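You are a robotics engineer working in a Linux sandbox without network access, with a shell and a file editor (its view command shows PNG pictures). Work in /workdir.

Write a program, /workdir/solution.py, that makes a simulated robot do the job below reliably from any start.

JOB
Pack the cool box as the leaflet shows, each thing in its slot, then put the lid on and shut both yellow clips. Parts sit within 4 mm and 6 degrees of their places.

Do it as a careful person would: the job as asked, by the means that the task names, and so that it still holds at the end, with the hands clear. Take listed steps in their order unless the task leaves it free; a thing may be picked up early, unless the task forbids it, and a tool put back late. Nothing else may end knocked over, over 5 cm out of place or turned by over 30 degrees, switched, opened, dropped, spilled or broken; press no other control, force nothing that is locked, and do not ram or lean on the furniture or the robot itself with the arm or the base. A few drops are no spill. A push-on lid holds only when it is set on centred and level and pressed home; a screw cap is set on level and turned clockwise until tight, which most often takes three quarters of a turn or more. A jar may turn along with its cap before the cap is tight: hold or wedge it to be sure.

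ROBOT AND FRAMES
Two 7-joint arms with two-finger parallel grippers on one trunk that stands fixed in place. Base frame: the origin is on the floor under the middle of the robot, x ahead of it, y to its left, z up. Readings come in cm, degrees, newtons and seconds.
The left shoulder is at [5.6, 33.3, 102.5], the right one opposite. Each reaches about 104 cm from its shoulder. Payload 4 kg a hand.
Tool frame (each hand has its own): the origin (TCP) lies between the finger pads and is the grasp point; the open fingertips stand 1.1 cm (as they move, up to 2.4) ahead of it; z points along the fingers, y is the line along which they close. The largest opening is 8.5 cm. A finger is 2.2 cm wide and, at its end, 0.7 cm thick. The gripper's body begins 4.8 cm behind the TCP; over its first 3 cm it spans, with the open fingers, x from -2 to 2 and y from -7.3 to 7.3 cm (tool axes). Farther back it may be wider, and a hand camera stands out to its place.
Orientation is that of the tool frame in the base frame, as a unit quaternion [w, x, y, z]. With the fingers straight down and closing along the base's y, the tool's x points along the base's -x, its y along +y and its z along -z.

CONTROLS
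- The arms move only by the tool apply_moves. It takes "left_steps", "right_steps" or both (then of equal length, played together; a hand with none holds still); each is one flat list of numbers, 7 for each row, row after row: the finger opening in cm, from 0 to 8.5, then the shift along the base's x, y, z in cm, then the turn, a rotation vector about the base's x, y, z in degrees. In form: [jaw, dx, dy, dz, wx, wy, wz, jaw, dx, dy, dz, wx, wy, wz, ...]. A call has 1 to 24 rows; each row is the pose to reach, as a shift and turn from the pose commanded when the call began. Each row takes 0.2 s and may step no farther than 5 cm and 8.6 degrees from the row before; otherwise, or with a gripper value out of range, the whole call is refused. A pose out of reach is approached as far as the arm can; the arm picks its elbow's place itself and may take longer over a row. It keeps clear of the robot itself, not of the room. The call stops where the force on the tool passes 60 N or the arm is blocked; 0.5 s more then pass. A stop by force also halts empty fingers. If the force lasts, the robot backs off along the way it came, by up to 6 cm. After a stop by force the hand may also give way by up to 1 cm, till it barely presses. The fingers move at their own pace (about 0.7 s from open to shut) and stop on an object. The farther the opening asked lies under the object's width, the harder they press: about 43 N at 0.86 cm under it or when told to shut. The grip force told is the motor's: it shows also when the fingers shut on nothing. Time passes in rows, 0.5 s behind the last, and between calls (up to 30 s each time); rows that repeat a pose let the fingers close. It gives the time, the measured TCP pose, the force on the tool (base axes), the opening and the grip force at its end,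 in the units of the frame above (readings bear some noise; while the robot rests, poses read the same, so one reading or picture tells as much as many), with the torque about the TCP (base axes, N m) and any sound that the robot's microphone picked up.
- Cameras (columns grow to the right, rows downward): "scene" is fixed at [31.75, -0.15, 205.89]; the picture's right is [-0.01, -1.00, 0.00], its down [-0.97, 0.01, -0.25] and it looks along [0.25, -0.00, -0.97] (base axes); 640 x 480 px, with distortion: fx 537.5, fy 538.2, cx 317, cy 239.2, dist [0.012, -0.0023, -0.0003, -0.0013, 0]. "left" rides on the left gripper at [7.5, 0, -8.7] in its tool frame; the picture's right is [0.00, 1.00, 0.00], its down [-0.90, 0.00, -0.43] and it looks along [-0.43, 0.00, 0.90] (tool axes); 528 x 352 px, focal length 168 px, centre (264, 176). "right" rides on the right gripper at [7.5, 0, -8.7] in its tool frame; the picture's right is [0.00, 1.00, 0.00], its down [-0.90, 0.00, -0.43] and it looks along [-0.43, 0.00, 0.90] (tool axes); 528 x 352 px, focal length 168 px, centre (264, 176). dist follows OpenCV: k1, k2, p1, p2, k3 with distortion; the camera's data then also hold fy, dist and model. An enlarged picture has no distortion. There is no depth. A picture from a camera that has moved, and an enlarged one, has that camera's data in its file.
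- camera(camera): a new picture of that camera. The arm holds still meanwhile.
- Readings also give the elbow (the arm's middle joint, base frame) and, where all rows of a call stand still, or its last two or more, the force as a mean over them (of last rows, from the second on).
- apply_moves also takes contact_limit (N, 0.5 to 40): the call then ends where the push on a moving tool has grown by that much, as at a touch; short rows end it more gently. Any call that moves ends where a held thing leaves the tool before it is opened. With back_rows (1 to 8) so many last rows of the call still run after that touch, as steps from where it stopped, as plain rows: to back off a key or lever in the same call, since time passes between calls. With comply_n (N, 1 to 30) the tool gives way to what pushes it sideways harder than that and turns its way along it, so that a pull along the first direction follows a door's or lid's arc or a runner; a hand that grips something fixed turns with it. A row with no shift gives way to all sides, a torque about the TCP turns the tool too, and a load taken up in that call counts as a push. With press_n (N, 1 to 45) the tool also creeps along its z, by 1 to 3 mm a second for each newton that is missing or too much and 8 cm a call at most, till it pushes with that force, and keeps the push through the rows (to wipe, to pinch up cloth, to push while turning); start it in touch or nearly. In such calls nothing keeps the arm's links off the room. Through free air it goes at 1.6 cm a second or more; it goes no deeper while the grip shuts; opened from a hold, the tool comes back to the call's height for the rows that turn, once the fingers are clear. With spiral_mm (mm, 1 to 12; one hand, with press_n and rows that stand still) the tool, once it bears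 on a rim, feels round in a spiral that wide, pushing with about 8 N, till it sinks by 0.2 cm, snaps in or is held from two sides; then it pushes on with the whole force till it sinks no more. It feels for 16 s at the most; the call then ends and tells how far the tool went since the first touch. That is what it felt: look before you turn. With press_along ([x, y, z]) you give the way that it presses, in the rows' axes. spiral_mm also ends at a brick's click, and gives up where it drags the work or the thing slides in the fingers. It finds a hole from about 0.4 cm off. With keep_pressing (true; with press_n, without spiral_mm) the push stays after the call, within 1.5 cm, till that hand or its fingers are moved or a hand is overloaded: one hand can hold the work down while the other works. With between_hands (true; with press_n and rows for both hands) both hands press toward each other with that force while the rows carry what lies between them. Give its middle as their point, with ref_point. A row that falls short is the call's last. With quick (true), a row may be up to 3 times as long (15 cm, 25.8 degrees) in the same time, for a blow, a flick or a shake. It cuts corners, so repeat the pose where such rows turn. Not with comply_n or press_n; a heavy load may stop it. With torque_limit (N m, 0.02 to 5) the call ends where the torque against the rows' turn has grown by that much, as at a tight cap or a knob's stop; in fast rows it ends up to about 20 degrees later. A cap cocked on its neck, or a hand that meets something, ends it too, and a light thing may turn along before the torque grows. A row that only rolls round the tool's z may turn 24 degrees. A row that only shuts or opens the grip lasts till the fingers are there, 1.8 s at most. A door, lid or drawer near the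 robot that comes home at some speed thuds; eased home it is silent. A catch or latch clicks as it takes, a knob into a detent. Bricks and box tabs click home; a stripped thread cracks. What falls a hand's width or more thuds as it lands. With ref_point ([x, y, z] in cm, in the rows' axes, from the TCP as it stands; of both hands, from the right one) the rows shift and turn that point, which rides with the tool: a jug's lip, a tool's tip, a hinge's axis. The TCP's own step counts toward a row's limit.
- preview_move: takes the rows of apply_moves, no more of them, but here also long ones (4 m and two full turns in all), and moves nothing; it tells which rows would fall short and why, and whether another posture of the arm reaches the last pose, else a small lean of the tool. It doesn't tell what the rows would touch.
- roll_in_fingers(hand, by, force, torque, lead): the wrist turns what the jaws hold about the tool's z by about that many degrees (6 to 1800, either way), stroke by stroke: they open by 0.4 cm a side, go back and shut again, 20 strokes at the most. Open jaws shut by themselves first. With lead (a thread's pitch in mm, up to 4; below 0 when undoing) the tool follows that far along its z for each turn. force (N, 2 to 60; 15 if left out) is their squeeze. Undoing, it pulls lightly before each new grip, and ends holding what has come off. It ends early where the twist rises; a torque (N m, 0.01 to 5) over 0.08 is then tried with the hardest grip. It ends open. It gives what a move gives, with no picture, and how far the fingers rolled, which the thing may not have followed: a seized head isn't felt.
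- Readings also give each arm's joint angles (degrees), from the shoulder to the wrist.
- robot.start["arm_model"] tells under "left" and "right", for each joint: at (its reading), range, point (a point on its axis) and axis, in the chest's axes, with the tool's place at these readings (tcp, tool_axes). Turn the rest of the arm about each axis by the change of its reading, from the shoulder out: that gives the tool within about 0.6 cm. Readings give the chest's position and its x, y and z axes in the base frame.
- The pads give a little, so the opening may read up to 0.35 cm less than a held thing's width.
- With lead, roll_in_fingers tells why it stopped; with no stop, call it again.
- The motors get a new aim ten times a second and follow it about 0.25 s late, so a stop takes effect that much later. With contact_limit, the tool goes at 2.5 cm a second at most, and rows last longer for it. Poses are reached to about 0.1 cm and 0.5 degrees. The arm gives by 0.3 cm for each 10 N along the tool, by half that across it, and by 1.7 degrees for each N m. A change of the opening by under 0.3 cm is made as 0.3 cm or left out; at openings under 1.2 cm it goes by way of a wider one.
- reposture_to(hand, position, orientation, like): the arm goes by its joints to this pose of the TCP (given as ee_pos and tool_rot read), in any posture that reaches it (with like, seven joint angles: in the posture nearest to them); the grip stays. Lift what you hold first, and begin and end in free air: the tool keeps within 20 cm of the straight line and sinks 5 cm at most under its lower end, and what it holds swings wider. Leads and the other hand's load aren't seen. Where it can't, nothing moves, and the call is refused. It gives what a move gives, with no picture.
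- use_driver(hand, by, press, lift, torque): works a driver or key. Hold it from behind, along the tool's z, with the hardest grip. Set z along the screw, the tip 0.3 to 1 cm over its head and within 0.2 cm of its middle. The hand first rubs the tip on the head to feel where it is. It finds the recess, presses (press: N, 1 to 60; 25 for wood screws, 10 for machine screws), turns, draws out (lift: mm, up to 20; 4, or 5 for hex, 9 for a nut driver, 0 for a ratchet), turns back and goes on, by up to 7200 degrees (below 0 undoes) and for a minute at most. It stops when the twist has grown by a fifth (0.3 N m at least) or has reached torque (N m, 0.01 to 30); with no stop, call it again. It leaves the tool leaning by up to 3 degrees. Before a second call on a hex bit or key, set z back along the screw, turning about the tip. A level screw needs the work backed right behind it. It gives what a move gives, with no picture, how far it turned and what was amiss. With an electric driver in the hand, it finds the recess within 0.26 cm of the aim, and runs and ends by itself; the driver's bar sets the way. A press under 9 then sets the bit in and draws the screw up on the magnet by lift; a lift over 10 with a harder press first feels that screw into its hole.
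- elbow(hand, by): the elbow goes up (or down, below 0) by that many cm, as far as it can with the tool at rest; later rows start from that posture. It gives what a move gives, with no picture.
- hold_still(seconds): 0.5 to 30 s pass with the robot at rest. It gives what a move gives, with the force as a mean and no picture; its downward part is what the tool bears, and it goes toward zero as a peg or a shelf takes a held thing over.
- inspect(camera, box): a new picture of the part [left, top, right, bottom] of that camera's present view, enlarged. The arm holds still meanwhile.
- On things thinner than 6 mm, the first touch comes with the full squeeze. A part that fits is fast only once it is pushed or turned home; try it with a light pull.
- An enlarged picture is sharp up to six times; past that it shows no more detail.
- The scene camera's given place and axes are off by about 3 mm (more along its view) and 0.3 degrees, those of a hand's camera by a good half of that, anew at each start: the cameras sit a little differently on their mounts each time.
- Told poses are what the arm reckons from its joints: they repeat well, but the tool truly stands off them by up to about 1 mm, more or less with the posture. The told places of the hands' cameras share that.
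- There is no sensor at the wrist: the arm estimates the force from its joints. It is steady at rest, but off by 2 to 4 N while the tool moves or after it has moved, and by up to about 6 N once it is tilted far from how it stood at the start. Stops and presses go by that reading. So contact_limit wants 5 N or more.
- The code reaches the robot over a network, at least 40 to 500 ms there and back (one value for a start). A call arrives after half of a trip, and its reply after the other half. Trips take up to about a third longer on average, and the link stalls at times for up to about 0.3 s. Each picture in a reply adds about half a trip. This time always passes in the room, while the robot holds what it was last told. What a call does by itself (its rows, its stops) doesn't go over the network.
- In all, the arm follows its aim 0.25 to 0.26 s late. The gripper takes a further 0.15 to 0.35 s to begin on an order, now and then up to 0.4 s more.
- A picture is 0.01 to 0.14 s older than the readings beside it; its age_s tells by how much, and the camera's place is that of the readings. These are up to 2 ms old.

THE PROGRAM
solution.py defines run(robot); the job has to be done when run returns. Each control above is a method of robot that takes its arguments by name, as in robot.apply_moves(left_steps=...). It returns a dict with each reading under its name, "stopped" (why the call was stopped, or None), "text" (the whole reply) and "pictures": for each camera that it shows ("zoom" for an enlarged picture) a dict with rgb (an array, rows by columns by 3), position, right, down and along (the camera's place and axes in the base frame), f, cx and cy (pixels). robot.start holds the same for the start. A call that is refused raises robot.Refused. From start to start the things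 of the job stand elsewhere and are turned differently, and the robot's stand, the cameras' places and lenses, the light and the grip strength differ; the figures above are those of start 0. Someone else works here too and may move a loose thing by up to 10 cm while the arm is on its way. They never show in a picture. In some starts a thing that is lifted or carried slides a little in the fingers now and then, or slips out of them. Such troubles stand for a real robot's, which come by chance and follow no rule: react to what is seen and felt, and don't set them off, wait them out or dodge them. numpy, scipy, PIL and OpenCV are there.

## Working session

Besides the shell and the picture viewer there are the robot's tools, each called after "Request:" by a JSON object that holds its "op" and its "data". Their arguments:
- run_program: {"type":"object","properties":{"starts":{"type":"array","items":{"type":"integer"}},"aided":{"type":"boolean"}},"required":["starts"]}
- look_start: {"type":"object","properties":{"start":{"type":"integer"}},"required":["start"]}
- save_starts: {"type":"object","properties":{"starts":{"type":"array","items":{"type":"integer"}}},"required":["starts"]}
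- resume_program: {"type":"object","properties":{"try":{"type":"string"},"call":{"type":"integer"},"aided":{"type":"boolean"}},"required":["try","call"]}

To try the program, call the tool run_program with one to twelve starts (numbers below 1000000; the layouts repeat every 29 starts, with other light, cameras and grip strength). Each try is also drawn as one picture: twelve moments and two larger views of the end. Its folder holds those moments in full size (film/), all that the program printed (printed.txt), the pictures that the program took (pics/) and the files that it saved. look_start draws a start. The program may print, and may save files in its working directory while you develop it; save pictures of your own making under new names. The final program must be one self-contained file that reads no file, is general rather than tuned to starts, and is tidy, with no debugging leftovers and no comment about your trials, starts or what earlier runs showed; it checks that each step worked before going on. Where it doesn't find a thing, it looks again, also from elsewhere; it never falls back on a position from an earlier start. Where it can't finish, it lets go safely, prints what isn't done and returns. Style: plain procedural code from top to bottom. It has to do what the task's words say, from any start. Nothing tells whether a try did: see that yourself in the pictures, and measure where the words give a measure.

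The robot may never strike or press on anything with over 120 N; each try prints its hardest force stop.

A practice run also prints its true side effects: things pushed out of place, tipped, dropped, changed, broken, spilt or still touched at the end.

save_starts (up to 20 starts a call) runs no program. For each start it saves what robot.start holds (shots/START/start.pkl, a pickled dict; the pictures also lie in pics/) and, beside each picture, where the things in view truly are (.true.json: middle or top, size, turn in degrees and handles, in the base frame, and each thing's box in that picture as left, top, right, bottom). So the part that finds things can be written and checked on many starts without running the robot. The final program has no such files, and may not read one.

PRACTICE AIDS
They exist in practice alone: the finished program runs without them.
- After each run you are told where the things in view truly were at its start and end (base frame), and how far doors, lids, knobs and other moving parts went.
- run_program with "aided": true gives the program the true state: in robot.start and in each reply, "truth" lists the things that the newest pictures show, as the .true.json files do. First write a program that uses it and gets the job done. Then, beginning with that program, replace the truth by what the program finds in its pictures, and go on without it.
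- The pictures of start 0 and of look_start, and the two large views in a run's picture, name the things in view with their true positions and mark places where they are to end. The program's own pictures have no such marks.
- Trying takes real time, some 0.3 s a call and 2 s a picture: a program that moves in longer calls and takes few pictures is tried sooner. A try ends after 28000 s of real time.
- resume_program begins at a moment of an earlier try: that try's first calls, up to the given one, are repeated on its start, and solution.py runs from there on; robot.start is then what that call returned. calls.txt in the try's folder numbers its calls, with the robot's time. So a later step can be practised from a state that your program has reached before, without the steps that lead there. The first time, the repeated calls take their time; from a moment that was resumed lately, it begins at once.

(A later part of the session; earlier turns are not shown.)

```bash
cd /workdir; sed -n 560,1100p solution.py
```

```text
    """Measure the box's place anew. False if it is no longer about where it was."""
    pose, support, _ = fit("box", now["box"], [picture], (1, 1, 0, 0, 0, 3), 0.8)
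    if support > 0.65:
        now["box"] = pose
    return support > 0.65


def recognise(kind, pictures, count):
    """Up to count things of this kind on the table, as (kind, pose). The logger may have fallen over."""
    finds = []
    for posture in (kind, *LYING) if kind == "logger" else (kind,):
        for score, pose in search(posture, pictures, count):
            pose, support, _ = fit(posture, pose, pictures, (1, 1, 0, 0, 0, 5))
            if score > LEAST_SCORE[kind]:
                finds.append((score + support, posture, pose))
    finds = [find[1:] for find in sorted(finds, key=lambda find: -find[0])[:count]]
    if kind == "logger" and finds:
        posture, pose = finds[0]
        if posture == kind:
            now["logger stood"] = pose
        elif (inverse(pose) @ now.get("logger stood", pose))[0, 3] < 0:
            return [(posture, pose @ frame(turn=(0, 0, 180)))]
    return finds


def survey(hand, kinds, places):
    """The things of the first of these kinds, of which there has to be one, and those of the others."""
    for shift in ELSEWHERE:
        pictures = [view(hand, camera_at(np.add(place, shift), 0, 22), AHEAD) for place in places]
        wanted, *others = [recognise(kind, pictures, kinds.count(kind)) for kind in dict.fromkeys(kinds)]
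        if wanted:
            return wanted, sum(others, [])
    raise Trouble(f"no {NAMES[kinds[0]]} is seen on the table")


def look_closely(hand, kind, pose, reach):
    """Measure anew the place of a thing that is within reach of pose."""
    slack = (reach, reach, 0, 0, 0, 5 * reach)
    pose, support, _ = fit(kind, pose, [look(hand, None if kind == "lid" else AHEAD)], slack, reach)
    need(support > 0.4, f"the {NAMES[kind]} is not where it was seen")
    return pose


# ---------------------------------------------------------------- gripping and carrying

def grip_on(kind, pitch):
    """The tool's pose in the frame of the thing that it grips."""
    (_, width, height), (ahead, depth, _) = SIZES[kind], GRIPS[kind]
    return tool((ahead, 0, height / 2 - depth), 0, pitch) @ frame((0, 0, -tip(width)))


def blocks_of(things):
    """The things, the box and its open clips as upright blocks: pose, length, width, height of the top."""
    return ([(pose, *SIZES[kind][:2], TABLE + SIZES[kind][2]) for kind, pose in things]
            + [(now["box"], *block) for block in [(26.4, 30.2, RIM), (7, 35, 86.2), (6, 41.4, 84.9)]])


def clearance(points, blocks):
    """How far the points stay from the blocks."""
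    return min(np.column_stack([np.abs(carry(inverse(pose), points)[:, :2]) - (length / 2, width / 2),
                                points[:, 2] - top]).max(1).min() for pose, length, width, top in blocks)


def room(kind, goal, others):
    """How far the left hand, opened for this kind of thing, stays from the others at goal."""
    if not in_reach("left", goal):
        return -9
    corners = np.array(hand_parts(SIZES[kind][1] + 1.3))
    points = np.linspace(corners[:, None], corners[:, :, None], 7)[:4].reshape(-1, 3)
    return clearance(carry(goal, points), blocks_of(others))


def reachable(pose, height):
    """Whether the left arm has a posture for this pose, and for the one at this height above it."""
    return all(posture_for("left", at_height(pose, z)) is not None for z in (pose[2, 3], height))


def choose_grip(wanted, others, slot):
    """The wanted thing that the left hand gets at best: kind, pose, cost, grip and the other things."""
    options = []
    for index, (kind, pose) in enumerate(wanted):
        rest, grips = wanted[:index] + wanted[index + 1:] + others, grips_for(kind, slot)
        turns = [0] if kind in LYING else [0, 180]
        for heading in range(-85, 66, 15) if kind in JARS else heading_of(pose) + turns:
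            thing = upright(*pose[:3, 3], heading)
            for cost, grip in grips:
                gap = room(kind, thing @ grip, rest)
                if gap > -0.4:
                    cost_here = cost + 0.002 * abs(heading_of(thing) + 25) - min(4 * gap, gap, 1)
                    options.append((cost_here, kind, thing, cost, grip, rest))
    for _, kind, thing, cost, grip, rest in sorted(options, key=lambda option: option[0]):
        if reachable(thing @ grip, HIGH):
            return kind, thing, cost, grip, rest
    return None


def body_of(kind, pose):
    """Points all through a thing."""
    return carry(pose, np.mgrid[-0.5:0.5:13j, -0.5:0.5:5j, -0.5:0.5:3j].reshape(3, -1).T * SIZES[kind])


def free_place(kind, origin, grips, others, shunned):
    """A place near origin and far from the shunned points, with room for the thing and these grips on it.

    A fallen logger is stood on its foot there if the first grip comes from its other end.
    """
    on_foot = kind in LYING and grips[0][0, 2] > 0
    resting = frame((0, 0, TABLE + SIZES[kind][0 if on_foot else 2] / 2), (0, 90 * on_foot, 0))
    options = []
    for place in [upright(x, y, 0, heading) @ resting
                  for x in range(53, 92, 2) for y in range(16, 52, 2) for heading in (0, -90, 90, 180)]:
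        body = body_of(kind, place)
        if body[:, 0].min() > 51.5 and body[:, 1].max() < 52 and clearance(body, blocks_of(others)) > 2:
            gaps = [room(kind, place @ grip, others) for grip in grips]
            distance = min([12] + [np.linalg.norm(body - point, axis=1).min() for point in shunned])
            if gaps[0] > 0:
                options.append((0.01 * apart(place, origin) - min(1, *gaps) - 0.2 * distance, place))
    for _, place in sorted(options, key=lambda option: option[0]):
        if reachable(place @ grips[0], LOADED):
            return place
    return None


def holding(hand):
    return hand in now["held"] and reading(hand, "gripper_width") > now["opening"][hand] + 0.12


def held_pose(hand):
    return tool_pose(hand) @ now["held"][hand]["pose"]


def fit_held(hand, picture, guess, slack):
    """Where the held thing shows in the tool frame. A soft pack is as wide as the fingers leave it."""
    kind = now["held"][hand]["kind"]
    squeeze = np.diag([1, now["held"][hand]["width"] / 5.4 if kind == "pasta" else 1, 1, 1])
    pose, support, _ = fit(kind, tool_pose(hand) @ guess @ squeeze, [picture], slack, 0.8)
    return inverse(tool_pose(hand)) @ pose @ inverse(squeeze), support


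def pick(hand, kind, pose, grip, home):
    """Grip the thing seen at pose. home is where to set it down if need be."""
    _, width, height = SIZES[kind]
    over = pose[2, 3] - height / 2 + 15
    travel(hand, at_height(pose @ grip, over + 3))
    set_opening(hand, width + 1.3)
    pose = look_closely(hand, kind, pose, 1.2)
    need(move_exactly(hand, at_height(pose @ grip, over))
         and move_exactly(hand, pose @ grip, 0.5, contact_limit=7),
         f"the fingers were stopped on their way to the {NAMES[kind]}")
    pose = look_closely(hand, kind, pose, 0.4)
    shift = grip @ inverse(tool_pose(hand)) @ pose
    need(np.linalg.norm(shift[:2, 3]) < 0.6, f"the {NAMES[kind]} is not between the fingers")
    set_opening(hand, GRIPS[kind][2])
    gripped = reading(hand, "gripper_width")
    need(GRIPS[kind][2] + 0.12 < gripped < width + 0.2, f"the fingers did not shut on the {NAMES[kind]}")
    centred = frame((shift[0, 3], grip[1, 3], shift[2, 3]), turn_of(shift) * (0, 1, 0))
    held = now["held"][hand] = {"kind": kind, "home": home, "width": gripped, "pose": inverse(grip) @ centred}
    slack = (0.4, 0.1, 0.5, 0, 2.5 if SIZES[kind][0] > 10 else 1, 0.7)
    held["first seen"] = fit_held(hand, look(hand), held["pose"], slack)[0]
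    aside = (inverse(held["pose"]) @ held["first seen"])[1, 3]
    held["pose"] = held["first pose"] = held["pose"] @ frame((0, aside, 0))


def follow_held(hand, picture):
    """Allow for the held thing's sliding down between the fingers."""
    held = now["held"][hand]
    need(holding(hand), f"the {NAMES[held['kind']]} slipped out of the fingers")
    fits = [fit_held(hand, picture, held["first seen"] @ frame((0, 0, -way)), (0.05, 0.1, 1, 0.3, 0.7, 0.7))
            for way in (0, 1, 2)]
    seen, support = max(fits, key=lambda result: result[1])
    slide = (inverse(held["first seen"]) @ seen)[2, 3]
    if support > 0.35:
        held["pose"] = held["first pose"] @ frame((0, 0, slide if slide < -0.3 else 0))


def bring(hand, pose, step=2.5, **limits):
    """Move the held thing to pose. False if it was stopped on the way."""
    arrived = move_exactly(hand, pose @ inverse(now["held"][hand]["pose"]), step, **limits)
    need(holding(hand), f"the {NAMES[now['held'][hand]['kind']]} slipped out of the fingers")
    return arrived


def carry_over(hand, pose):
    """Lift the held thing to the height of pose and take it across."""
    lifted = bring(hand, at_height(held_pose(hand), pose[2, 3]), 2.0)
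    need(lifted, "the held thing could not be lifted")
    if tilt_of(inverse(held_pose(hand)) @ pose) > 45 or not bring(hand, pose):
        rise(hand, LOADED)
        swing(hand, at_height(pose @ inverse(now["held"][hand]["pose"]), LOADED))
        need(bring(hand, pose), "the held thing could not be carried across")


def release(hand):
    width = SIZES[now["held"].pop(hand)["kind"]][1]
    set_opening(hand, width + 0.4)
    rise(hand)


def let_go(hand):
    """Set down what the hand still holds, and go up."""
    if holding(hand):
        held = now["held"][hand]
        try:
            carry_over(hand, at_height(held["home"], CARRY + 2 + SIZES[held["kind"]][2] / 2))
            bring(hand, frame((0, 0, 1.5)) @ held["home"], contact_limit=8)
            bring(hand, frame((0, 0, -0.7)) @ held["home"], 0.3, contact_limit=6)
        except Trouble as trouble:
            print("While setting down:", trouble)
            if holding(hand):
                down = frame((0, 0, held["home"][2, 3] - 0.7 - held_pose(hand)[2, 3]))
                move(hand, down @ tool_pose(hand), 0.5, contact_limit=6)
    if hand in now["held"]:
        release(hand)
    elif reading(hand, "gripper_width") > now["opening"][hand] + 0.12:
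        set_opening(hand, reading(hand, "gripper_width") + 0.8)
    rise(hand)


# ---------------------------------------------------------------- packing

# In the leaflet's order: kind, place in the box, the hand's heading there, the pitches at which
# the hand clears the walls, and the height over the floor at which the walls make it let go.
SLOTS = [("basil", 8.64, -9.2, -30, (50, 55, 45), 0),
         ("tomato", 8.64, -2.2, -15, (45, 50, 40), 0),
         ("basil", 8.64, 4.8, -15, (45, 40, 50), 0),
         ("logger", 8.68, 10.5, 0, (30, 25, 35), 1.8),
         ("ice", -3.58, -10.9, 0, (40, 35, 45), 0.9),
         ("ice", -3.58, 0, 0, (35, 40, 30, 45, 25), 0),
         ("ice", -3.58, 10.9, 0, (35, 30, 40, 25), 0.7),
         ("pasta", -3.68, -5.45, 0, (35, 40, 30), 0),
         ("pasta", -3.68, 5.45, 0, (35, 30, 40, 25), 0)]
# Where a thing stops on its slot's edge, these shifts are tried in turn, each round after a new look.
# The near wall guides the packs, so they only go toward it. The lightly held pasta soon turns in the fingers.
AROUND = [(0, 0)] + [(-size * np.cos(angle), size * np.sin(angle))
                     for size, angles in [(0.15, (0, 70, 290, 180, 125, 235)), (0.3, range(0, 360, 30))]
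                     for angle in np.radians(angles)]
ALONG_WALL = [(0, 0), (-0.2, 0), (-0.15, 0.16), (-0.15, -0.16), (-0.4, 0), (-0.25, 0.3), (-0.25, -0.3)]
ROUNDS = {"ice": [ALONG_WALL[:4], ALONG_WALL], "pasta": [ALONG_WALL[:4]],
          **dict.fromkeys((*JARS, "logger"), [AROUND[:7], AROUND])}


def in_slot(slot, bottom, shift=(0, 0)):
    """A thing's pose over its slot, with its bottom at this height."""
    kind, x, y, heading = slot[:4]
    return now["box"] @ upright(x + shift[0], y + shift[1], bottom + SIZES[kind][2] / 2, heading)


def grips_for(kind, slot):
    """Grips on a thing, as (cost, grip). From a cost of 1 on, a grip does not serve to put it in the slot."""
    if kind in LYING:
        return [(cost + 0.01 * (45 - pitch),
                 frame(turn=(0, 0, end)) @ grip_on(kind, pitch) @ frame(turn=(0, 0, roll)))
                for cost, end in ((1.2, 0), (3, 180))
                for pitch, roll in ((45, 0), (35, 0), (25, 0), (20, 180))]
    pitches, grips = slot[4], []
    for pitch in {*pitches, 10, 25, 45, 60}:
        for ahead in (0, 1.5, 3, -2) if SIZES[kind][0] > 10 else (0,):
            for aside in (0,) if kind in JARS else (0, 0.45, -0.45):
                grip = frame((ahead, aside, 0)) @ grip_on(kind, pitch)
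                fits = (kind == slot[0] and pitch in pitches and 0 <= ahead < 2
                        and in_reach("left", in_slot(slot, FLOOR) @ grip))
                cost = 0.01 * abs(pitch - pitches[0]) + 0.25 * abs(ahead) + 1.1 * abs(aside)
                grips.append((min(cost, 0.99) if fits else cost + 1.2, grip))
    return sorted(grips, key=lambda entry: entry[0])


def aim_at(slot):
    """Hold the thing where the camera sees both it and the box's rim, and measure both."""
    kind, x, y = slot[:3]
    for _ in range(3):
        carry_over("left", in_slot(slot, CARRY, (-4 - x, -y / 2)))
        picture = look("left")
        follow_held("left", picture)
        if follow_box(hidden_by(picture, carry(held_pose("left"), slab(*SIZES[kind][:2], 0, -6, 6, 0)))):
            return
        find_box("left")
    raise Trouble("the cool box is not where it was seen")


def sink(slot, nudge):
    """Lower the held thing, and once more if it is stopped below the slot's edge. True if it is down."""
    drop = slot[5]
    for _ in range(2):
        bring("left", in_slot(slot, FLOOR + drop - 0.2, nudge), 0.5, contact_limit=8)
        height = held_pose("left")[2, 3] - in_slot(slot, FLOOR)[2, 3]
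        if height < max(1.4, drop + 0.3):
            return True
        if height > 3:
            break
    return False


def lower_into(slot):
    """Bring the held thing into the box and down into its slot."""
    kind, x = slot[:2]
    ready, off_wall = 81.2, (-0.6 * np.sign(x), 0)
    for nudges in ROUNDS[kind]:
        aim_at(slot)
        need(bring("left", in_slot(slot, CARRY, off_wall))
             and bring("left", in_slot(slot, ready, off_wall), 0.5, contact_limit=8),
             f"the {NAMES[kind]} was stopped on its way into the box")
        follow_held("left", look("left"))
        for nudge in nudges:
            bring("left", in_slot(slot, ready, nudge))
            if sink(slot, nudge):
                return
            bring("left", at_height(held_pose("left"), in_slot(slot, ready)[2, 3]))
        bring("left", in_slot(slot, ready, off_wall))
    raise Trouble(f"the {NAMES[kind]} does not go into its slot")


def seated(slot):
    """Whether a picture from above shows the thing down in its slot."""
    kind, x, y = slot[:3]
    for shift in ELSEWHERE[:2]:
        picture = view("left", now["box"] @ camera_at(np.add((x - 5, 0.7 * y, 112), shift), -10, 36))
        if not follow_box(picture):
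            picture = find_box("left")
        goal = in_slot(slot, FLOOR)
        pose, support, _ = fit(kind, goal, [picture], (0.4, 0.4, 0.5, 0, 0, 0), 0.6)
        if support > 0.47 and apart(pose, goal) < 1.4:
            return True
    return False


def move_aside(choice, slot, shunned=()):
    """Put the chosen thing down at a freer place. False if there is none."""
    kind, pose, _, grip, rest = choice
    place = free_place(kind, pose, (grip, grips_for(kind, slot)[0][1]), rest, shunned)
    if place is None or shunned and apart(place, pose) < 2:
        return False
    pick("left", kind, pose, grip, place)
    let_go("left")
    return True


def make_room(wanted, others, slot):
    """Move a neighbour away from the wanted thing: the nearest of those that alone keep the hand off."""
    options = []
    for index, other in enumerate(others):
        rest = others[:index] + others[index + 1:]
        freed = choose_grip(wanted, rest, slot)
        shunned = [wanted[0][1][:3, 3]]
        if freed:
            _, pose, _, grip, _ = freed
            shunned = list(carry(pose @ grip, [(0, 0, 0), (0, 0, -12)]))
        distance = np.linalg.norm(body_of(*other) - shunned[0], axis=1).min()
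        options.append((distance + 100 * (freed is None), other, rest, shunned))
    for _, other, rest, shunned in sorted(options, key=lambda option: option[0]):
        choice = choose_grip([other], wanted + rest, slot)
        if choice and move_aside(choice, slot, shunned):
            return True
    return False


def take_for(index):
    """Grip a thing for this slot. Where need be, first stand it up, or move it or a neighbour aside."""
    slot, kinds = SLOTS[index], [later[0] for later in SLOTS[index:]]
    for _ in range(7):
        wanted, others = survey("left", kinds, [(66, 16, 122), (68, 46, 122), (66, 31, 122)])
        choice = choose_grip(wanted, others, slot)
        if choice and choice[2] < 1:
            kind, pose, _, grip, _ = choice
            return pick("left", kind, pose, grip, pose)
        if not (choice and move_aside(choice, slot) or make_room(wanted, others, slot)):
            break
    raise Trouble(f"the hand cannot get at the {NAMES[slot[0]]}")


def pack(index):
    slot = SLOTS[index]
    if now["again"] and seated(slot):
        return
    take_for(index)
    lower_into(slot)
    release("left")
    need(seated(slot), f"the {NAMES[slot[0]]} is not seen in its slot")


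# ---------------------------------------------------------------- the lid and the clips

def on_box(hand, height=LID_HEIGHT):
    """The lid's pose over the box, turned so that this hand grips it from its own side."""
    return now["box"] @ upright(0, 0, height, -90 * SIDE[hand])


def lid_on_box(hand):
    """The lid's pose, or None if it is not seen lying on the box, and the picture."""
    for shift in ELSEWHERE:
        picture = view(hand, now["box"] @ camera_at(np.add((-4, 0, 117), shift), -20 * SIDE[hand], 32))
        pose = search("lid", [picture], lift=RIM - 0.8 - TABLE)[0][1]
        pose = upright(*pose[:3, 3], heading_of(pose) % 180 - 180 * (hand == "left"))
        pose, support, _ = fit("lid", pose, [picture], (1, 1, 0.5, 2, 2, 4), 0.6)
        if support > 0.6 and abs(pose[2, 3] - LID_HEIGHT) < 1.5:
            return pose, picture
    return None, picture


def is_home(lid):
    return lid is not None and tilt_of(lid) < 0.8 and lid[2, 3] < LID_HEIGHT + 0.3


def check_lid(hand):
    """See that the lid is level and down, and take the box's place from it. Gives the picture."""
    lid, picture = lid_on_box(hand)
    need(is_home(lid), "the lid is not seen seated")
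    now["box"] = upright(*lid[:2, 3], 0, heading_of(lid) + 90 * SIDE[hand])
    return picture


def fetch_lid():
    """Take the lid from the table with the right hand and lift it clear of the box's side."""
    find_box("right")
    pose = survey("right", ["lid"], [(66, -38, 122)])[0][0][1]
    pose = upright(*pose[:3, 3], (heading_of(pose) + 90) % 180 - 90)
    need(follow_box(view("right", now["box"] @ camera_at((0, -4, 110), 90, 40))),
         "the cool box is not where it was seen")
    away = frame(now["box"][:3, :3] @ (0, -3, 0))
    pick("right", "lid", pose, grip_on("lid", 40), away @ pose)
    need(bring("right", frame((0, 0, 2)) @ held_pose("right"), 1.0)
         and bring("right", away @ held_pose("right"), 1.0), "the lid could not be lifted")


def stretch(hand):
    """How far the arm has to reach to hold the lid over the box."""
    return np.linalg.norm(from_shoulder(hand, on_box(hand, LID_HEIGHT + 4) @ grip_on("lid", 40)))


def carry_lid():
    """Hold the lid over the box, as near to its middle as the right arm reaches."""
    goal = drawn_back("right", on_box("right") @ grip_on("lid", 40), max(0, stretch("right") - 72.6))
    goal = goal @ inverse(grip_on("lid", 40))
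    carry_over("right", at_height(goal, LID_HEIGHT + 4))
    follow_held("right", look("right"))
    bring("right", at_height(goal, LID_HEIGHT + 2), 1.0, contact_limit=8)
    return goal


def slide_lid(hand, lid):
    """Grip the lid where it rests on the rim. If it leans, slide it till its low side meets the walls."""
    pick(hand, "askew lid", lid, grip_on("lid", 40), lid)
    if tilt_of(lid) < 0.8:
        bring(hand, on_box(hand, held_pose(hand)[2, 3] + 0.5), 1.0, contact_limit=8)
        return on_box(hand)
    squared = frame(turn=(0, 0, heading_of(inverse(held_pose(hand)) @ on_box(hand))))
    bring(hand, frame((0, 0, 0.1)) @ held_pose(hand) @ squared, contact_limit=8)
    for axis in now["box"][:3, :2].T:
        lean = axis @ lid[:3, 2]
        if abs(lean) > 0.008:
            way = np.sign(lean) * axis
            bring(hand, frame((apart(lid, on_box(hand)) + 1) * way) @ held_pose(hand), 0.15, contact_limit=6)
            bring(hand, frame(-0.15 * way) @ held_pose(hand))
    return upright(*held_pose(hand)[:3, 3], heading_of(held_pose(hand)))


def press_lid(hand, goal):
    """Set the held lid down level under goal, press it home and let go."""
    bring(hand, at_height(goal, LID_HEIGHT - 1), 0.3, contact_limit=8)
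    need(held_pose(hand)[2, 3] < LID_HEIGHT + 1.6, "the lid was stopped above the box")
    bring(hand, frame((0, 0, -1.5)) @ held_pose(hand), 0.3, contact_limit=20)
    bring(hand, frame((0, 0, 0.3)) @ held_pose(hand))
    release(hand)


def put_lid_on():
    hand = min(SIDE, key=stretch)
    lid = lid_on_box(hand)[0] if now["again"] else None
    if lid is None:
        hand = "right"
        fetch_lid()
        press_lid(hand, carry_lid())
    elif not is_home(lid):
        press_lid(hand, slide_lid(hand, lid))
    check_lid(hand)


def shut_clip(hand):
    """Swing the clip up with the shut fingers' upper corner and push it over the lid's edge."""
    check_lid(hand)
    side = SIDE[hand]
    heading = -side * np.clip(74 + side * heading_of(now["box"]), 50, 70)

    def corner_at(out, height):
        return now["box"] @ tool((0, side * out, height), heading, 60) @ frame((-1.1, 0, -tip(0)))

    travel(hand, corner_at(24, 103))
    set_opening(hand, 0)
    need(move(hand, corner_at(24, 90)) and move(hand, corner_at(24, 80.5), 0.5, contact_limit=8)
         and move_exactly(hand, corner_at(18.6, 80.5), 0.5, contact_limit=8),
         "the fingers did not get under the clip")
    now["clicked"] = False
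    arc = [corner_at(15.6 + 4.1 * np.sin(a) + 0.3 * np.cos(a), 85.6 + 4.1 * np.cos(a) - 0.3 * np.sin(a))
           for a in np.radians(np.linspace(130, 12, 16))]
    if play(hand, [np.r_[pose[:3, 3] - tool_pose(hand)[:3, 3], 0, 0, 0] for pose in arc], contact_limit=12):
        move(hand, corner_at(15.6, 89.7), 0.15, contact_limit=6)
    move(hand, frame(now["box"][:3, :3] @ (0, 5 * side, 0)) @ tool_pose(hand), 1.5)
    need(now["clicked"] or now["again"], f"the {hand} clip did not click")
    picture = check_lid(hand)
    hook = project(picture, carry(now["box"], [(x, side * 14.55, 90.2) for x in (-1.5, 0, 1.5)]))
    need(sample(likeness(picture, "yellow"), hook).mean() > 0.5,
         f"the {hand} clip is not seen over the lid's edge")


# ---------------------------------------------------------------- the job

def attempt(step, *arguments, tries=5):
    """Do a step; after a trouble let go and begin it again."""
    for count in range(tries):
        now["again"] = count > 0
        try:
            step(*arguments)
            return True
        except (Trouble, now["robot"].Refused) as trouble:
            print("Trouble:", trouble)
            for hand in SIDE:
                let_go(hand)
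    return False


def run(robot):
    now.clear()
    now.update(robot=robot, readings=robot.start, opening={"left": 8.5, "right": 8.5}, held={}, balance={},
               mount={"left": np.eye(4), "right": np.eye(4)})
    steps = [("measure the cool box with the left camera", calibrate, "left")]
    steps += [(f"pack slot {index + 1} ({NAMES[slot[0]]})", pack, index) for index, slot in enumerate(SLOTS)]
    steps += [("measure the cool box with the right camera", calibrate, "right"),
              ("put the lid on", put_lid_on),
              ("shut the right clip", shut_clip, "right"),
              ("shut the left clip", shut_clip, "left")]
    while steps and attempt(*steps[0][1:]):
        steps.pop(0)
    for hand in SIDE:
        attempt(park, hand, tries=2)
    if steps:
        print("Not done:", ", ".join(step[0] for step in steps))
    else:
        print("The cool box is packed and shut.")
```

```bash
cd /workdir; cat runs/034_start22/printed.txt | cut -c1-400 | head -60; grep -n -i "stop" runs/034_start22/calls.txt | cut -c1-220 | head -40; ls runs/034_start15/pics | grep png | tr '\n' ' '; head -30 runs/034_start15/calls.txt | cut -c1-200
```

```text
Trouble: the fingers were stopped on their way to the ice pack
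Trouble: the fingers were stopped on their way to the ice pack
Trouble: the tortelloni pack slipped out of the fingers
Trouble: the tortelloni pack slipped out of the fingers
The cool box is packed and shut.
000_left.png 000_right.png 000_scene.png 005_zoom.png 008_left.png 012_zoom.png 015_zoom.png 017_zoom.png 022_zoom.png 031_zoom.png 033_left.png 041_left.png 051_left.png 066_left.png 068_zoom.png 071_zoom.png 073_zoom.png 078_zoom.png 087_zoom.png 089_left.png 097_left.png 105_left.png 118_left.png 120_zoom.png 122_zoom.png 125_zoom.png 130_zoom.png 138_zoom.png 140_left.png 146_left.png 155_left.png 165_left.png 167_zoom.png 170_zoom.png 172_zoom.png 177_zoom.png 184_zoom.png 186_left.png 194_left.png 201_left.png 213_left.png 215_zoom.png 217_zoom.png 219_zoom.png 224_zoom.png 231_zoom.png 233_left.png 242_left.png 250_left.png 259_left.png 262_zoom.png 264_zoom.png 266_zoom.png 270_zoom.png 276_zoom.png 278_left.png 285_left.png 294_left.png 304_left.png 307_zoom.png 309_zoom.png 311_zoom.png 315_zoom.png 322_zoom.png 324_left.png 331_left.png 339_left.png 351_left.png 353_zoom.png 355_zoom.png 357_zoom.png 361_zoom.png 365_zoom.png 367_left.png 374_left.png 382_left.png 393_left.png 395_zoom.png 397_zoom.png 399_zoom.png 404_zoom.png 411_zoom.png 413_left.png 421_left.png 429_left.png 448_left.png 452_zoom.png 455_right.png 458_zoom.png 460_zoom.png 463_right.png 468_right.png 477_right.png 479_right.png 492_right.png 506_right.png 508_right.png 524_right.png 527_left.png 543_left.png 1 6.5 s reposture_to
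2 13.8 s reposture_to
3 14.0 s inspect
4 17.3 s reposture_to
5 18.3 s apply_moves
6 18.5 s camera
7 19.9 s apply_moves
8 22.1 s reposture_to
9 22.2 s inspect
10 25.2 s reposture_to
11 25.3 s inspect
12 27.3 s reposture_to
13 27.4 s inspect
14 37.4 s reposture_to
15 38.6 s apply_moves
16 40.7 s apply_moves
17 40.8 s inspect
18 42.0 s apply_moves
19 42.8 s apply_moves
20 43.7 s apply_moves
21 48.9 s apply_moves
22 49.8 s apply_moves
23 50.7 s apply_moves
24 50.9 s inspect
25 53.3 s apply_moves
26 53.4 s camera
27 56.8 s apply_moves
28 57.7 s apply_moves
29 58.5 s apply_moves
30 64.2 s apply_moves
```

Request:
{"op": "run_program", "data": {"starts": [25,26,27,28]}}

```text
start 25: the program ran to its end; ended at 1024 s after 458 calls; force stops 0; side effects: none; picture: runs/035_start25/film.png
truly, at the start (base frame, cm): cool box middle [64.9, -6.1, 81.0], turned -90.0 degrees; ice pack middle [84.6, 15.9, 79.5], turned -90.0 degrees; ice pack middle [73.9, 47.0, 79.5], turned -104.0 degrees; ice pack middle [62.2, 29.3, 79.5], turned 2.0 degrees; tortelloni pack middle [74.6, 27.8, 79.5], turned -92.0 degrees; tortelloni pack middle [80.0, 37.2, 79.5], turned -96.0 degrees; basil pesto jar middle [54.4, 19.6, 78.0], turned -79.0 degrees; tomato pesto jar middle [56.5, 29.6, 78.0], turned -86.0 degrees; basil pesto jar middle [54.2, 41.0, 78.0], turned -97.0 degrees; temperature logger middle [67.9, 36.2, 78.4], turned -172.0 degrees; cool box lid middle [69.6, -38.8, 77.2], turned 1.0 degrees; cool box right clip middle [65.0, -24.3, 84.6], turned to 115.0 degrees (shut 0.0, open 115.0); cool box left clip middle [64.9, 12.0, 84.6], turned to 115.0 degrees (shut 0.0, open 115.0)
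truly, at the end (base frame, cm): cool box middle [64.9, -6.1, 81.0], turned -90.0 degrees; ice pack middle [61.4, -6.2, 81.3], turned -90.0 degrees; ice pack middle [61.6, -17.1, 81.3], turned -90.0 degrees; ice pack middle [61.6, 4.7, 81.3], turned 90.0 degrees; tortelloni pack middle [61.4, -0.8, 81.3], turned 104.0 degrees; tortelloni pack middle [61.5, -11.7, 81.3], turned 104.0 degrees; basil pesto jar middle [73.6, -1.4, 79.8], turned -53.0 degrees; tomato pesto jar middle [73.7, -8.3, 79.8], turned -76.0 degrees; basil pesto jar middle [73.8, -15.3, 79.8], turned -101.0 degrees; temperature logger middle [73.6, 4.3, 80.2], turned -91.0 degrees; cool box lid middle [64.8, -6.2, 90.4], turned 90.0 degrees; cool box right clip middle [65.0, -21.6, 88.3], turned to -0.0 degrees (shut 0.0, open 115.0)
truly, parts that move: cool box right clip turns from 0 (shut) to 115 (open) degrees: 115 at the start, 0 to 115 on the way, -0 at the end; cool box left clip turns from 0 (shut) to 115 (open) degrees: 115 at the start, -0 to 115 on the way, -0 at the end
The cool box is packed and shut.

start 26: the program ran to its end; ended at 841 s after 485 calls; force stops 0; side effects: none; picture: runs/035_start26/film.png
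truly, at the start (base frame, cm): cool box middle [65.5, -6.0, 81.0], turned -86.0 degrees; ice pack middle [78.8, 19.6, 79.5], turned -96.0 degrees; ice pack middle [64.4, 49.1, 79.5], turned -93.0 degrees; ice pack middle [62.2, 26.3, 79.5], turned 3.0 degrees; tortelloni pack middle [79.7, 29.0, 79.5], turned -94.0 degrees; tortelloni pack middle [76.1, 37.3, 79.5], turned -92.0 degrees; basil pesto jar middle [52.9, 18.8, 78.0], turned -92.0 degrees; tomato pesto jar middle [53.7, 28.5, 78.0], turned -74.0 degrees; basil pesto jar middle [53.8, 40.3, 78.0], turned -90.0 degrees; temperature logger middle [75.8, 45.6, 78.4], turned 151.0 degrees; cool box lid middle [71.6, -39.5, 77.2], turned 6.0 degrees; cool box left clip middle [64.1, 12.0, 84.6], turned to 115.0 degrees (shut 0.0, open 115.0); cool box right clip middle [66.9, -24.1, 84.6], turned to 115.0 degrees (shut 0.0, open 115.0)
truly, at the end (base frame, cm): cool box middle [65.5, -6.0, 81.0], turned -86.0 degrees; ice pack middle [62.9, -17.2, 81.3], turned -85.0 degrees; ice pack middle [62.0, -6.3, 81.3], turned -85.0 degrees; ice pack middle [61.1, 4.5, 81.3], turned 94.0 degrees; tortelloni pack middle [62.3, -11.8, 81.3], turned 95.0 degrees; tortelloni pack middle [61.5, -0.9, 81.3], turned 95.0 degrees; basil pesto jar middle [73.8, -0.5, 79.8], turned -63.0 degrees; tomato pesto jar middle [74.3, -7.5, 79.8], turned -44.0 degrees; basil pesto jar middle [74.9, -14.5, 79.8], turned -91.0 degrees; temperature logger middle [73.2, 5.1, 80.2], turned 94.0 degrees; cool box lid middle [65.4, -6.1, 90.4], turned 94.0 degrees; cool box right clip middle [66.7, -21.4, 88.3], turned to -0.0 degrees (shut 0.0, open 115.0)
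truly, parts that move: cool box left clip turns from 0 (shut) to 115 (open) degrees: 115 at the start, 0 to 115 on the way, -0 at the end; cool box right clip turns from 0 (shut) to 115 (open) degrees: 115 at the start, -0 to 115 on the way, -0 at the end
The cool box is packed and shut.

start 27: the program ran to its end; ended at 933 s after 485 calls; force stops 0; side effects: none; picture: runs/035_start27/film.png
truly, at the start (base frame, cm): cool box middle [65.0, -6.3, 81.0], turned -93.0 degrees; ice pack middle [80.6, 18.5, 79.5], turned -86.0 degrees; ice pack middle [82.2, 47.4, 79.5], turned -63.0 degrees; ice pack middle [63.2, 28.5, 79.5], turned 0.0 degrees; tortelloni pack middle [74.2, 28.4, 79.5], turned -96.0 degrees; tortelloni pack middle [78.6, 37.1, 79.5], turned -96.0 degrees; basil pesto jar middle [55.1, 19.5, 78.0], turned -84.0 degrees; tomato pesto jar middle [57.5, 29.4, 78.0], turned -91.0 degrees; basil pesto jar middle [53.1, 41.6, 78.0], turned -95.0 degrees; temperature logger middle [67.5, 37.2, 78.4], turned -169.0 degrees; cool box lid middle [71.7, -42.1, 77.2], turned -2.0 degrees; cool box left clip middle [66.0, 11.8, 84.6], turned to 115.0 degrees (shut 0.0, open 115.0); cool box right clip middle [64.1, -24.4, 84.6], turned to 115.0 degrees (shut 0.0, open 115.0)
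truly, at the end (base frame, cm): cool box middle [65.0, -6.3, 81.0], turned -93.0 degrees; ice pack middle [60.9, -17.1, 81.3], turned -93.0 degrees; ice pack middle [61.7, -6.1, 81.3], turned -93.0 degrees; ice pack middle [62.2, 4.8, 81.3], turned 87.0 degrees; tortelloni pack middle [61.7, -0.7, 81.3], turned 98.0 degrees; tortelloni pack middle [61.2, -11.7, 81.3], turned 98.0 degrees; basil pesto jar middle [73.9, -2.0, 79.8], turned -77.0 degrees; tomato pesto jar middle [73.6, -9.0, 79.8], turned -83.0 degrees; basil pesto jar middle [73.3, -16.1, 79.8], turned -105.0 degrees; temperature logger middle [74.2, 3.7, 80.2], turned -93.0 degrees; cool box lid middle [65.1, -6.2, 90.4], turned 87.0 degrees; cool box right clip middle [64.2, -21.8, 88.3], turned to -0.0 degrees (shut 0.0, open 115.0)
truly, parts that move: cool box left clip turns from 0 (shut) to 115 (open) degrees: 115 at the start, -0 to 115 on the way, -0 at the end; cool box right clip turns from 0 (shut) to 115 (open) degrees: 115 at the start, 0 to 115 on the way, -0 at the end
The cool box is packed and shut.

start 28: the program ran to its end; ended at 837 s after 477 calls; force stops 0; side effects: none; picture: runs/035_start28/film.png
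truly, at the start (base frame, cm): cool box middle [67.7, -2.7, 81.0], turned -91.0 degrees; ice pack middle [83.5, 16.6, 79.5], turned -91.0 degrees; ice pack middle [78.0, 48.1, 79.5], turned -98.0 degrees; ice pack middle [62.4, 28.6, 79.5], turned -3.0 degrees; tortelloni pack middle [74.5, 28.2, 79.5], turned -83.0 degrees; tortelloni pack middle [76.0, 36.5, 79.5], turned -92.0 degrees; basil pesto jar middle [53.1, 21.8, 78.0], turned -85.0 degrees; tomato pesto jar middle [56.2, 30.1, 78.0], turned -94.0 degrees; basil pesto jar middle [56.3, 40.3, 78.0], turned -92.0 degrees; temperature logger middle [64.6, 44.3, 78.4], turned 151.0 degrees; cool box lid middle [67.6, -40.7, 77.2], turned 3.0 degrees; cool box left clip middle [68.1, 15.4, 84.6], turned to 115.0 degrees (shut 0.0, open 115.0); cool box right clip middle [67.4, -20.8, 84.6], turned to 115.0 degrees (shut 0.0, open 115.0)
truly, at the end (base frame, cm): cool box middle [67.7, -2.7, 81.0], turned -91.0 degrees; ice pack middle [64.1, -13.6, 81.3], turned -91.0 degrees; ice pack middle [64.2, -2.6, 81.3], turned -91.0 degrees; tortelloni pack middle [64.0, -8.2, 81.3], turned 95.0 degrees; tortelloni pack middle [64.3, 2.7, 81.3], turned 95.0 degrees; basil pesto jar middle [76.5, 1.8, 79.8], turned -60.0 degrees; tomato pesto jar middle [76.3, -5.1, 79.8], turned -84.0 degrees; basil pesto jar middle [76.2, -12.2, 79.8], turned -98.0 degrees; temperature logger middle [76.6, 7.6, 80.2], turned 89.0 degrees; cool box lid middle [67.8, -2.6, 90.4], turned 89.0 degrees
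truly, parts that move: cool box left clip turns from 0 (shut) to 115 (open) degrees: 115 at the start, -0 to 115 on the way, -0 at the end; cool box right clip turns from 0 (shut) to 115 (open) degrees: 115 at the start, -0 to 115 on the way, -0 at the end
The cool box is packed and shut.
```

```bash
cd /workdir/dev; python t_end.py 035_start25 035_start26 035_start27 035_start28; ls ../shots | tr '\n' ' '; ls ../runs/035_start25/pics | grep png | tail -32 | tr '\n' ' '; cat mont.py
```

```text
035_start25 bas 2.0mm +0.0d (0.53) | tom 0.9mm -0.0d (0.70) | bas 1.2mm -0.0d (0.64) | log 0.2mm -1.5d (0.38) | ice 1.0mm +0.2d (0.32) | ice 1.0mm +0.2d (0.90) | ice 4.0mm -3.3d (0.28) | pas 2.7mm +0.1d (0.70) | pas 2.8mm +0.4d (0.83)
035_start26 bas 0.9mm -0.0d (0.55) | tom 0.7mm -0.0d (0.74) | bas 0.3mm -0.0d (0.83) | log 1.4mm +0.5d (0.35) | ice 1.0mm +0.5d (0.33) | ice 0.4mm +0.3d (0.99) | ice 1.7mm -0.4d (0.34) | pas 1.4mm +0.2d (0.78) | pas 2.0mm +0.7d (0.89)
035_start27 bas 0.6mm -0.0d (0.71) | tom 1.0mm +0.0d (0.78) | bas 1.4mm +0.0d (0.72) | log 0.7mm -0.8d (0.41) | ice 0.9mm +0.3d (0.33) | ice 1.5mm -0.0d (1.00) | ice 4.0mm -3.6d (0.28) | pas 2.5mm +0.2d (0.96) | pas 1.5mm +0.7d (0.87)
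035_start28 bas 1.0mm +0.0d (0.55) | tom 0.6mm +0.0d (0.66) | bas 1.4mm +0.0d (0.64) | log 0.9mm -0.5d (0.35) | ice 1.5mm +0.2d (0.31) | ice 0.3mm -0.0d (1.00) | ice 3.3mm +0.2d (0.34) | pas 1.2mm -0.4d (0.84) | pas 2.5mm +0.6d (0.83)
0 1 10 101 11 12 13 14 2 3 4 5 6 7 8 9 333_zoom.png 335_zoom.png 337_zoom.png 342_zoom.png 349_zoom.png 351_left.png 359_left.png 368_left.png 377_left.png 380_zoom.png 382_zoom.png 384_zoom.png 388_zoom.png 393_zoom.png 395_left.png 402_left.png 410_left.png 421_left.png 425_zoom.png 428_right.png 431_zoom.png 433_zoom.png 436_right.png 441_right.png 450_right.png 452_right.png 463_right.png 475_right.png 477_right.png 493_right.png 496_left.png 511_left.png import pickle,sys,numpy as np,cv2
def mont(ims,cols,fn,scale=1):
    h=max(i.shape[0] for i in ims); w=max(i.shape[1] for i in ims)
    rows=(len(ims)+cols-1)//cols
    M=np.zeros((rows*h,cols*w,3),np.uint8)
    for k,i in enumerate(ims):
        M[k//cols*h:k//cols*h+i.shape[0],k%cols*w:k%cols*w+i.shape[1]]=i
    if scale!=1: M=cv2.resize(M,None,fx=scale,fy=scale,interpolation=cv2.INTER_AREA)
    cv2.imwrite(fn,M[:,:,::-1])
if __name__=='__main__':
    ims=[]
    for s in range(2,14):
        d=pickle.load(open(f'shots/{s}/start.pkl','rb'))
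        im=d['pictures']['scene']['rgb'].copy()
        cv2.putText(im,str(s),(5,25),0,0.8,(255,255,0),2)
        ims.append(im)
    mont(ims[:6],3,'dev/m1.png'); mont(ims[6:],3,'dev/m2.png')
```

Request:
{"op": "save_starts", "data": {"starts": [25,26,27,28]}}

```text
shots/25: start.pkl, pics/000_scene.true.json, pics/000_right.true.json, pics/000_left.true.json
shots/26: start.pkl, pics/000_scene.true.json, pics/000_right.true.json, pics/000_left.true.json
shots/27: start.pkl, pics/000_scene.true.json, pics/000_right.true.json, pics/000_left.true.json
shots/28: start.pkl, pics/000_scene.true.json, pics/000_right.true.json, pics/000_left.true.json
```

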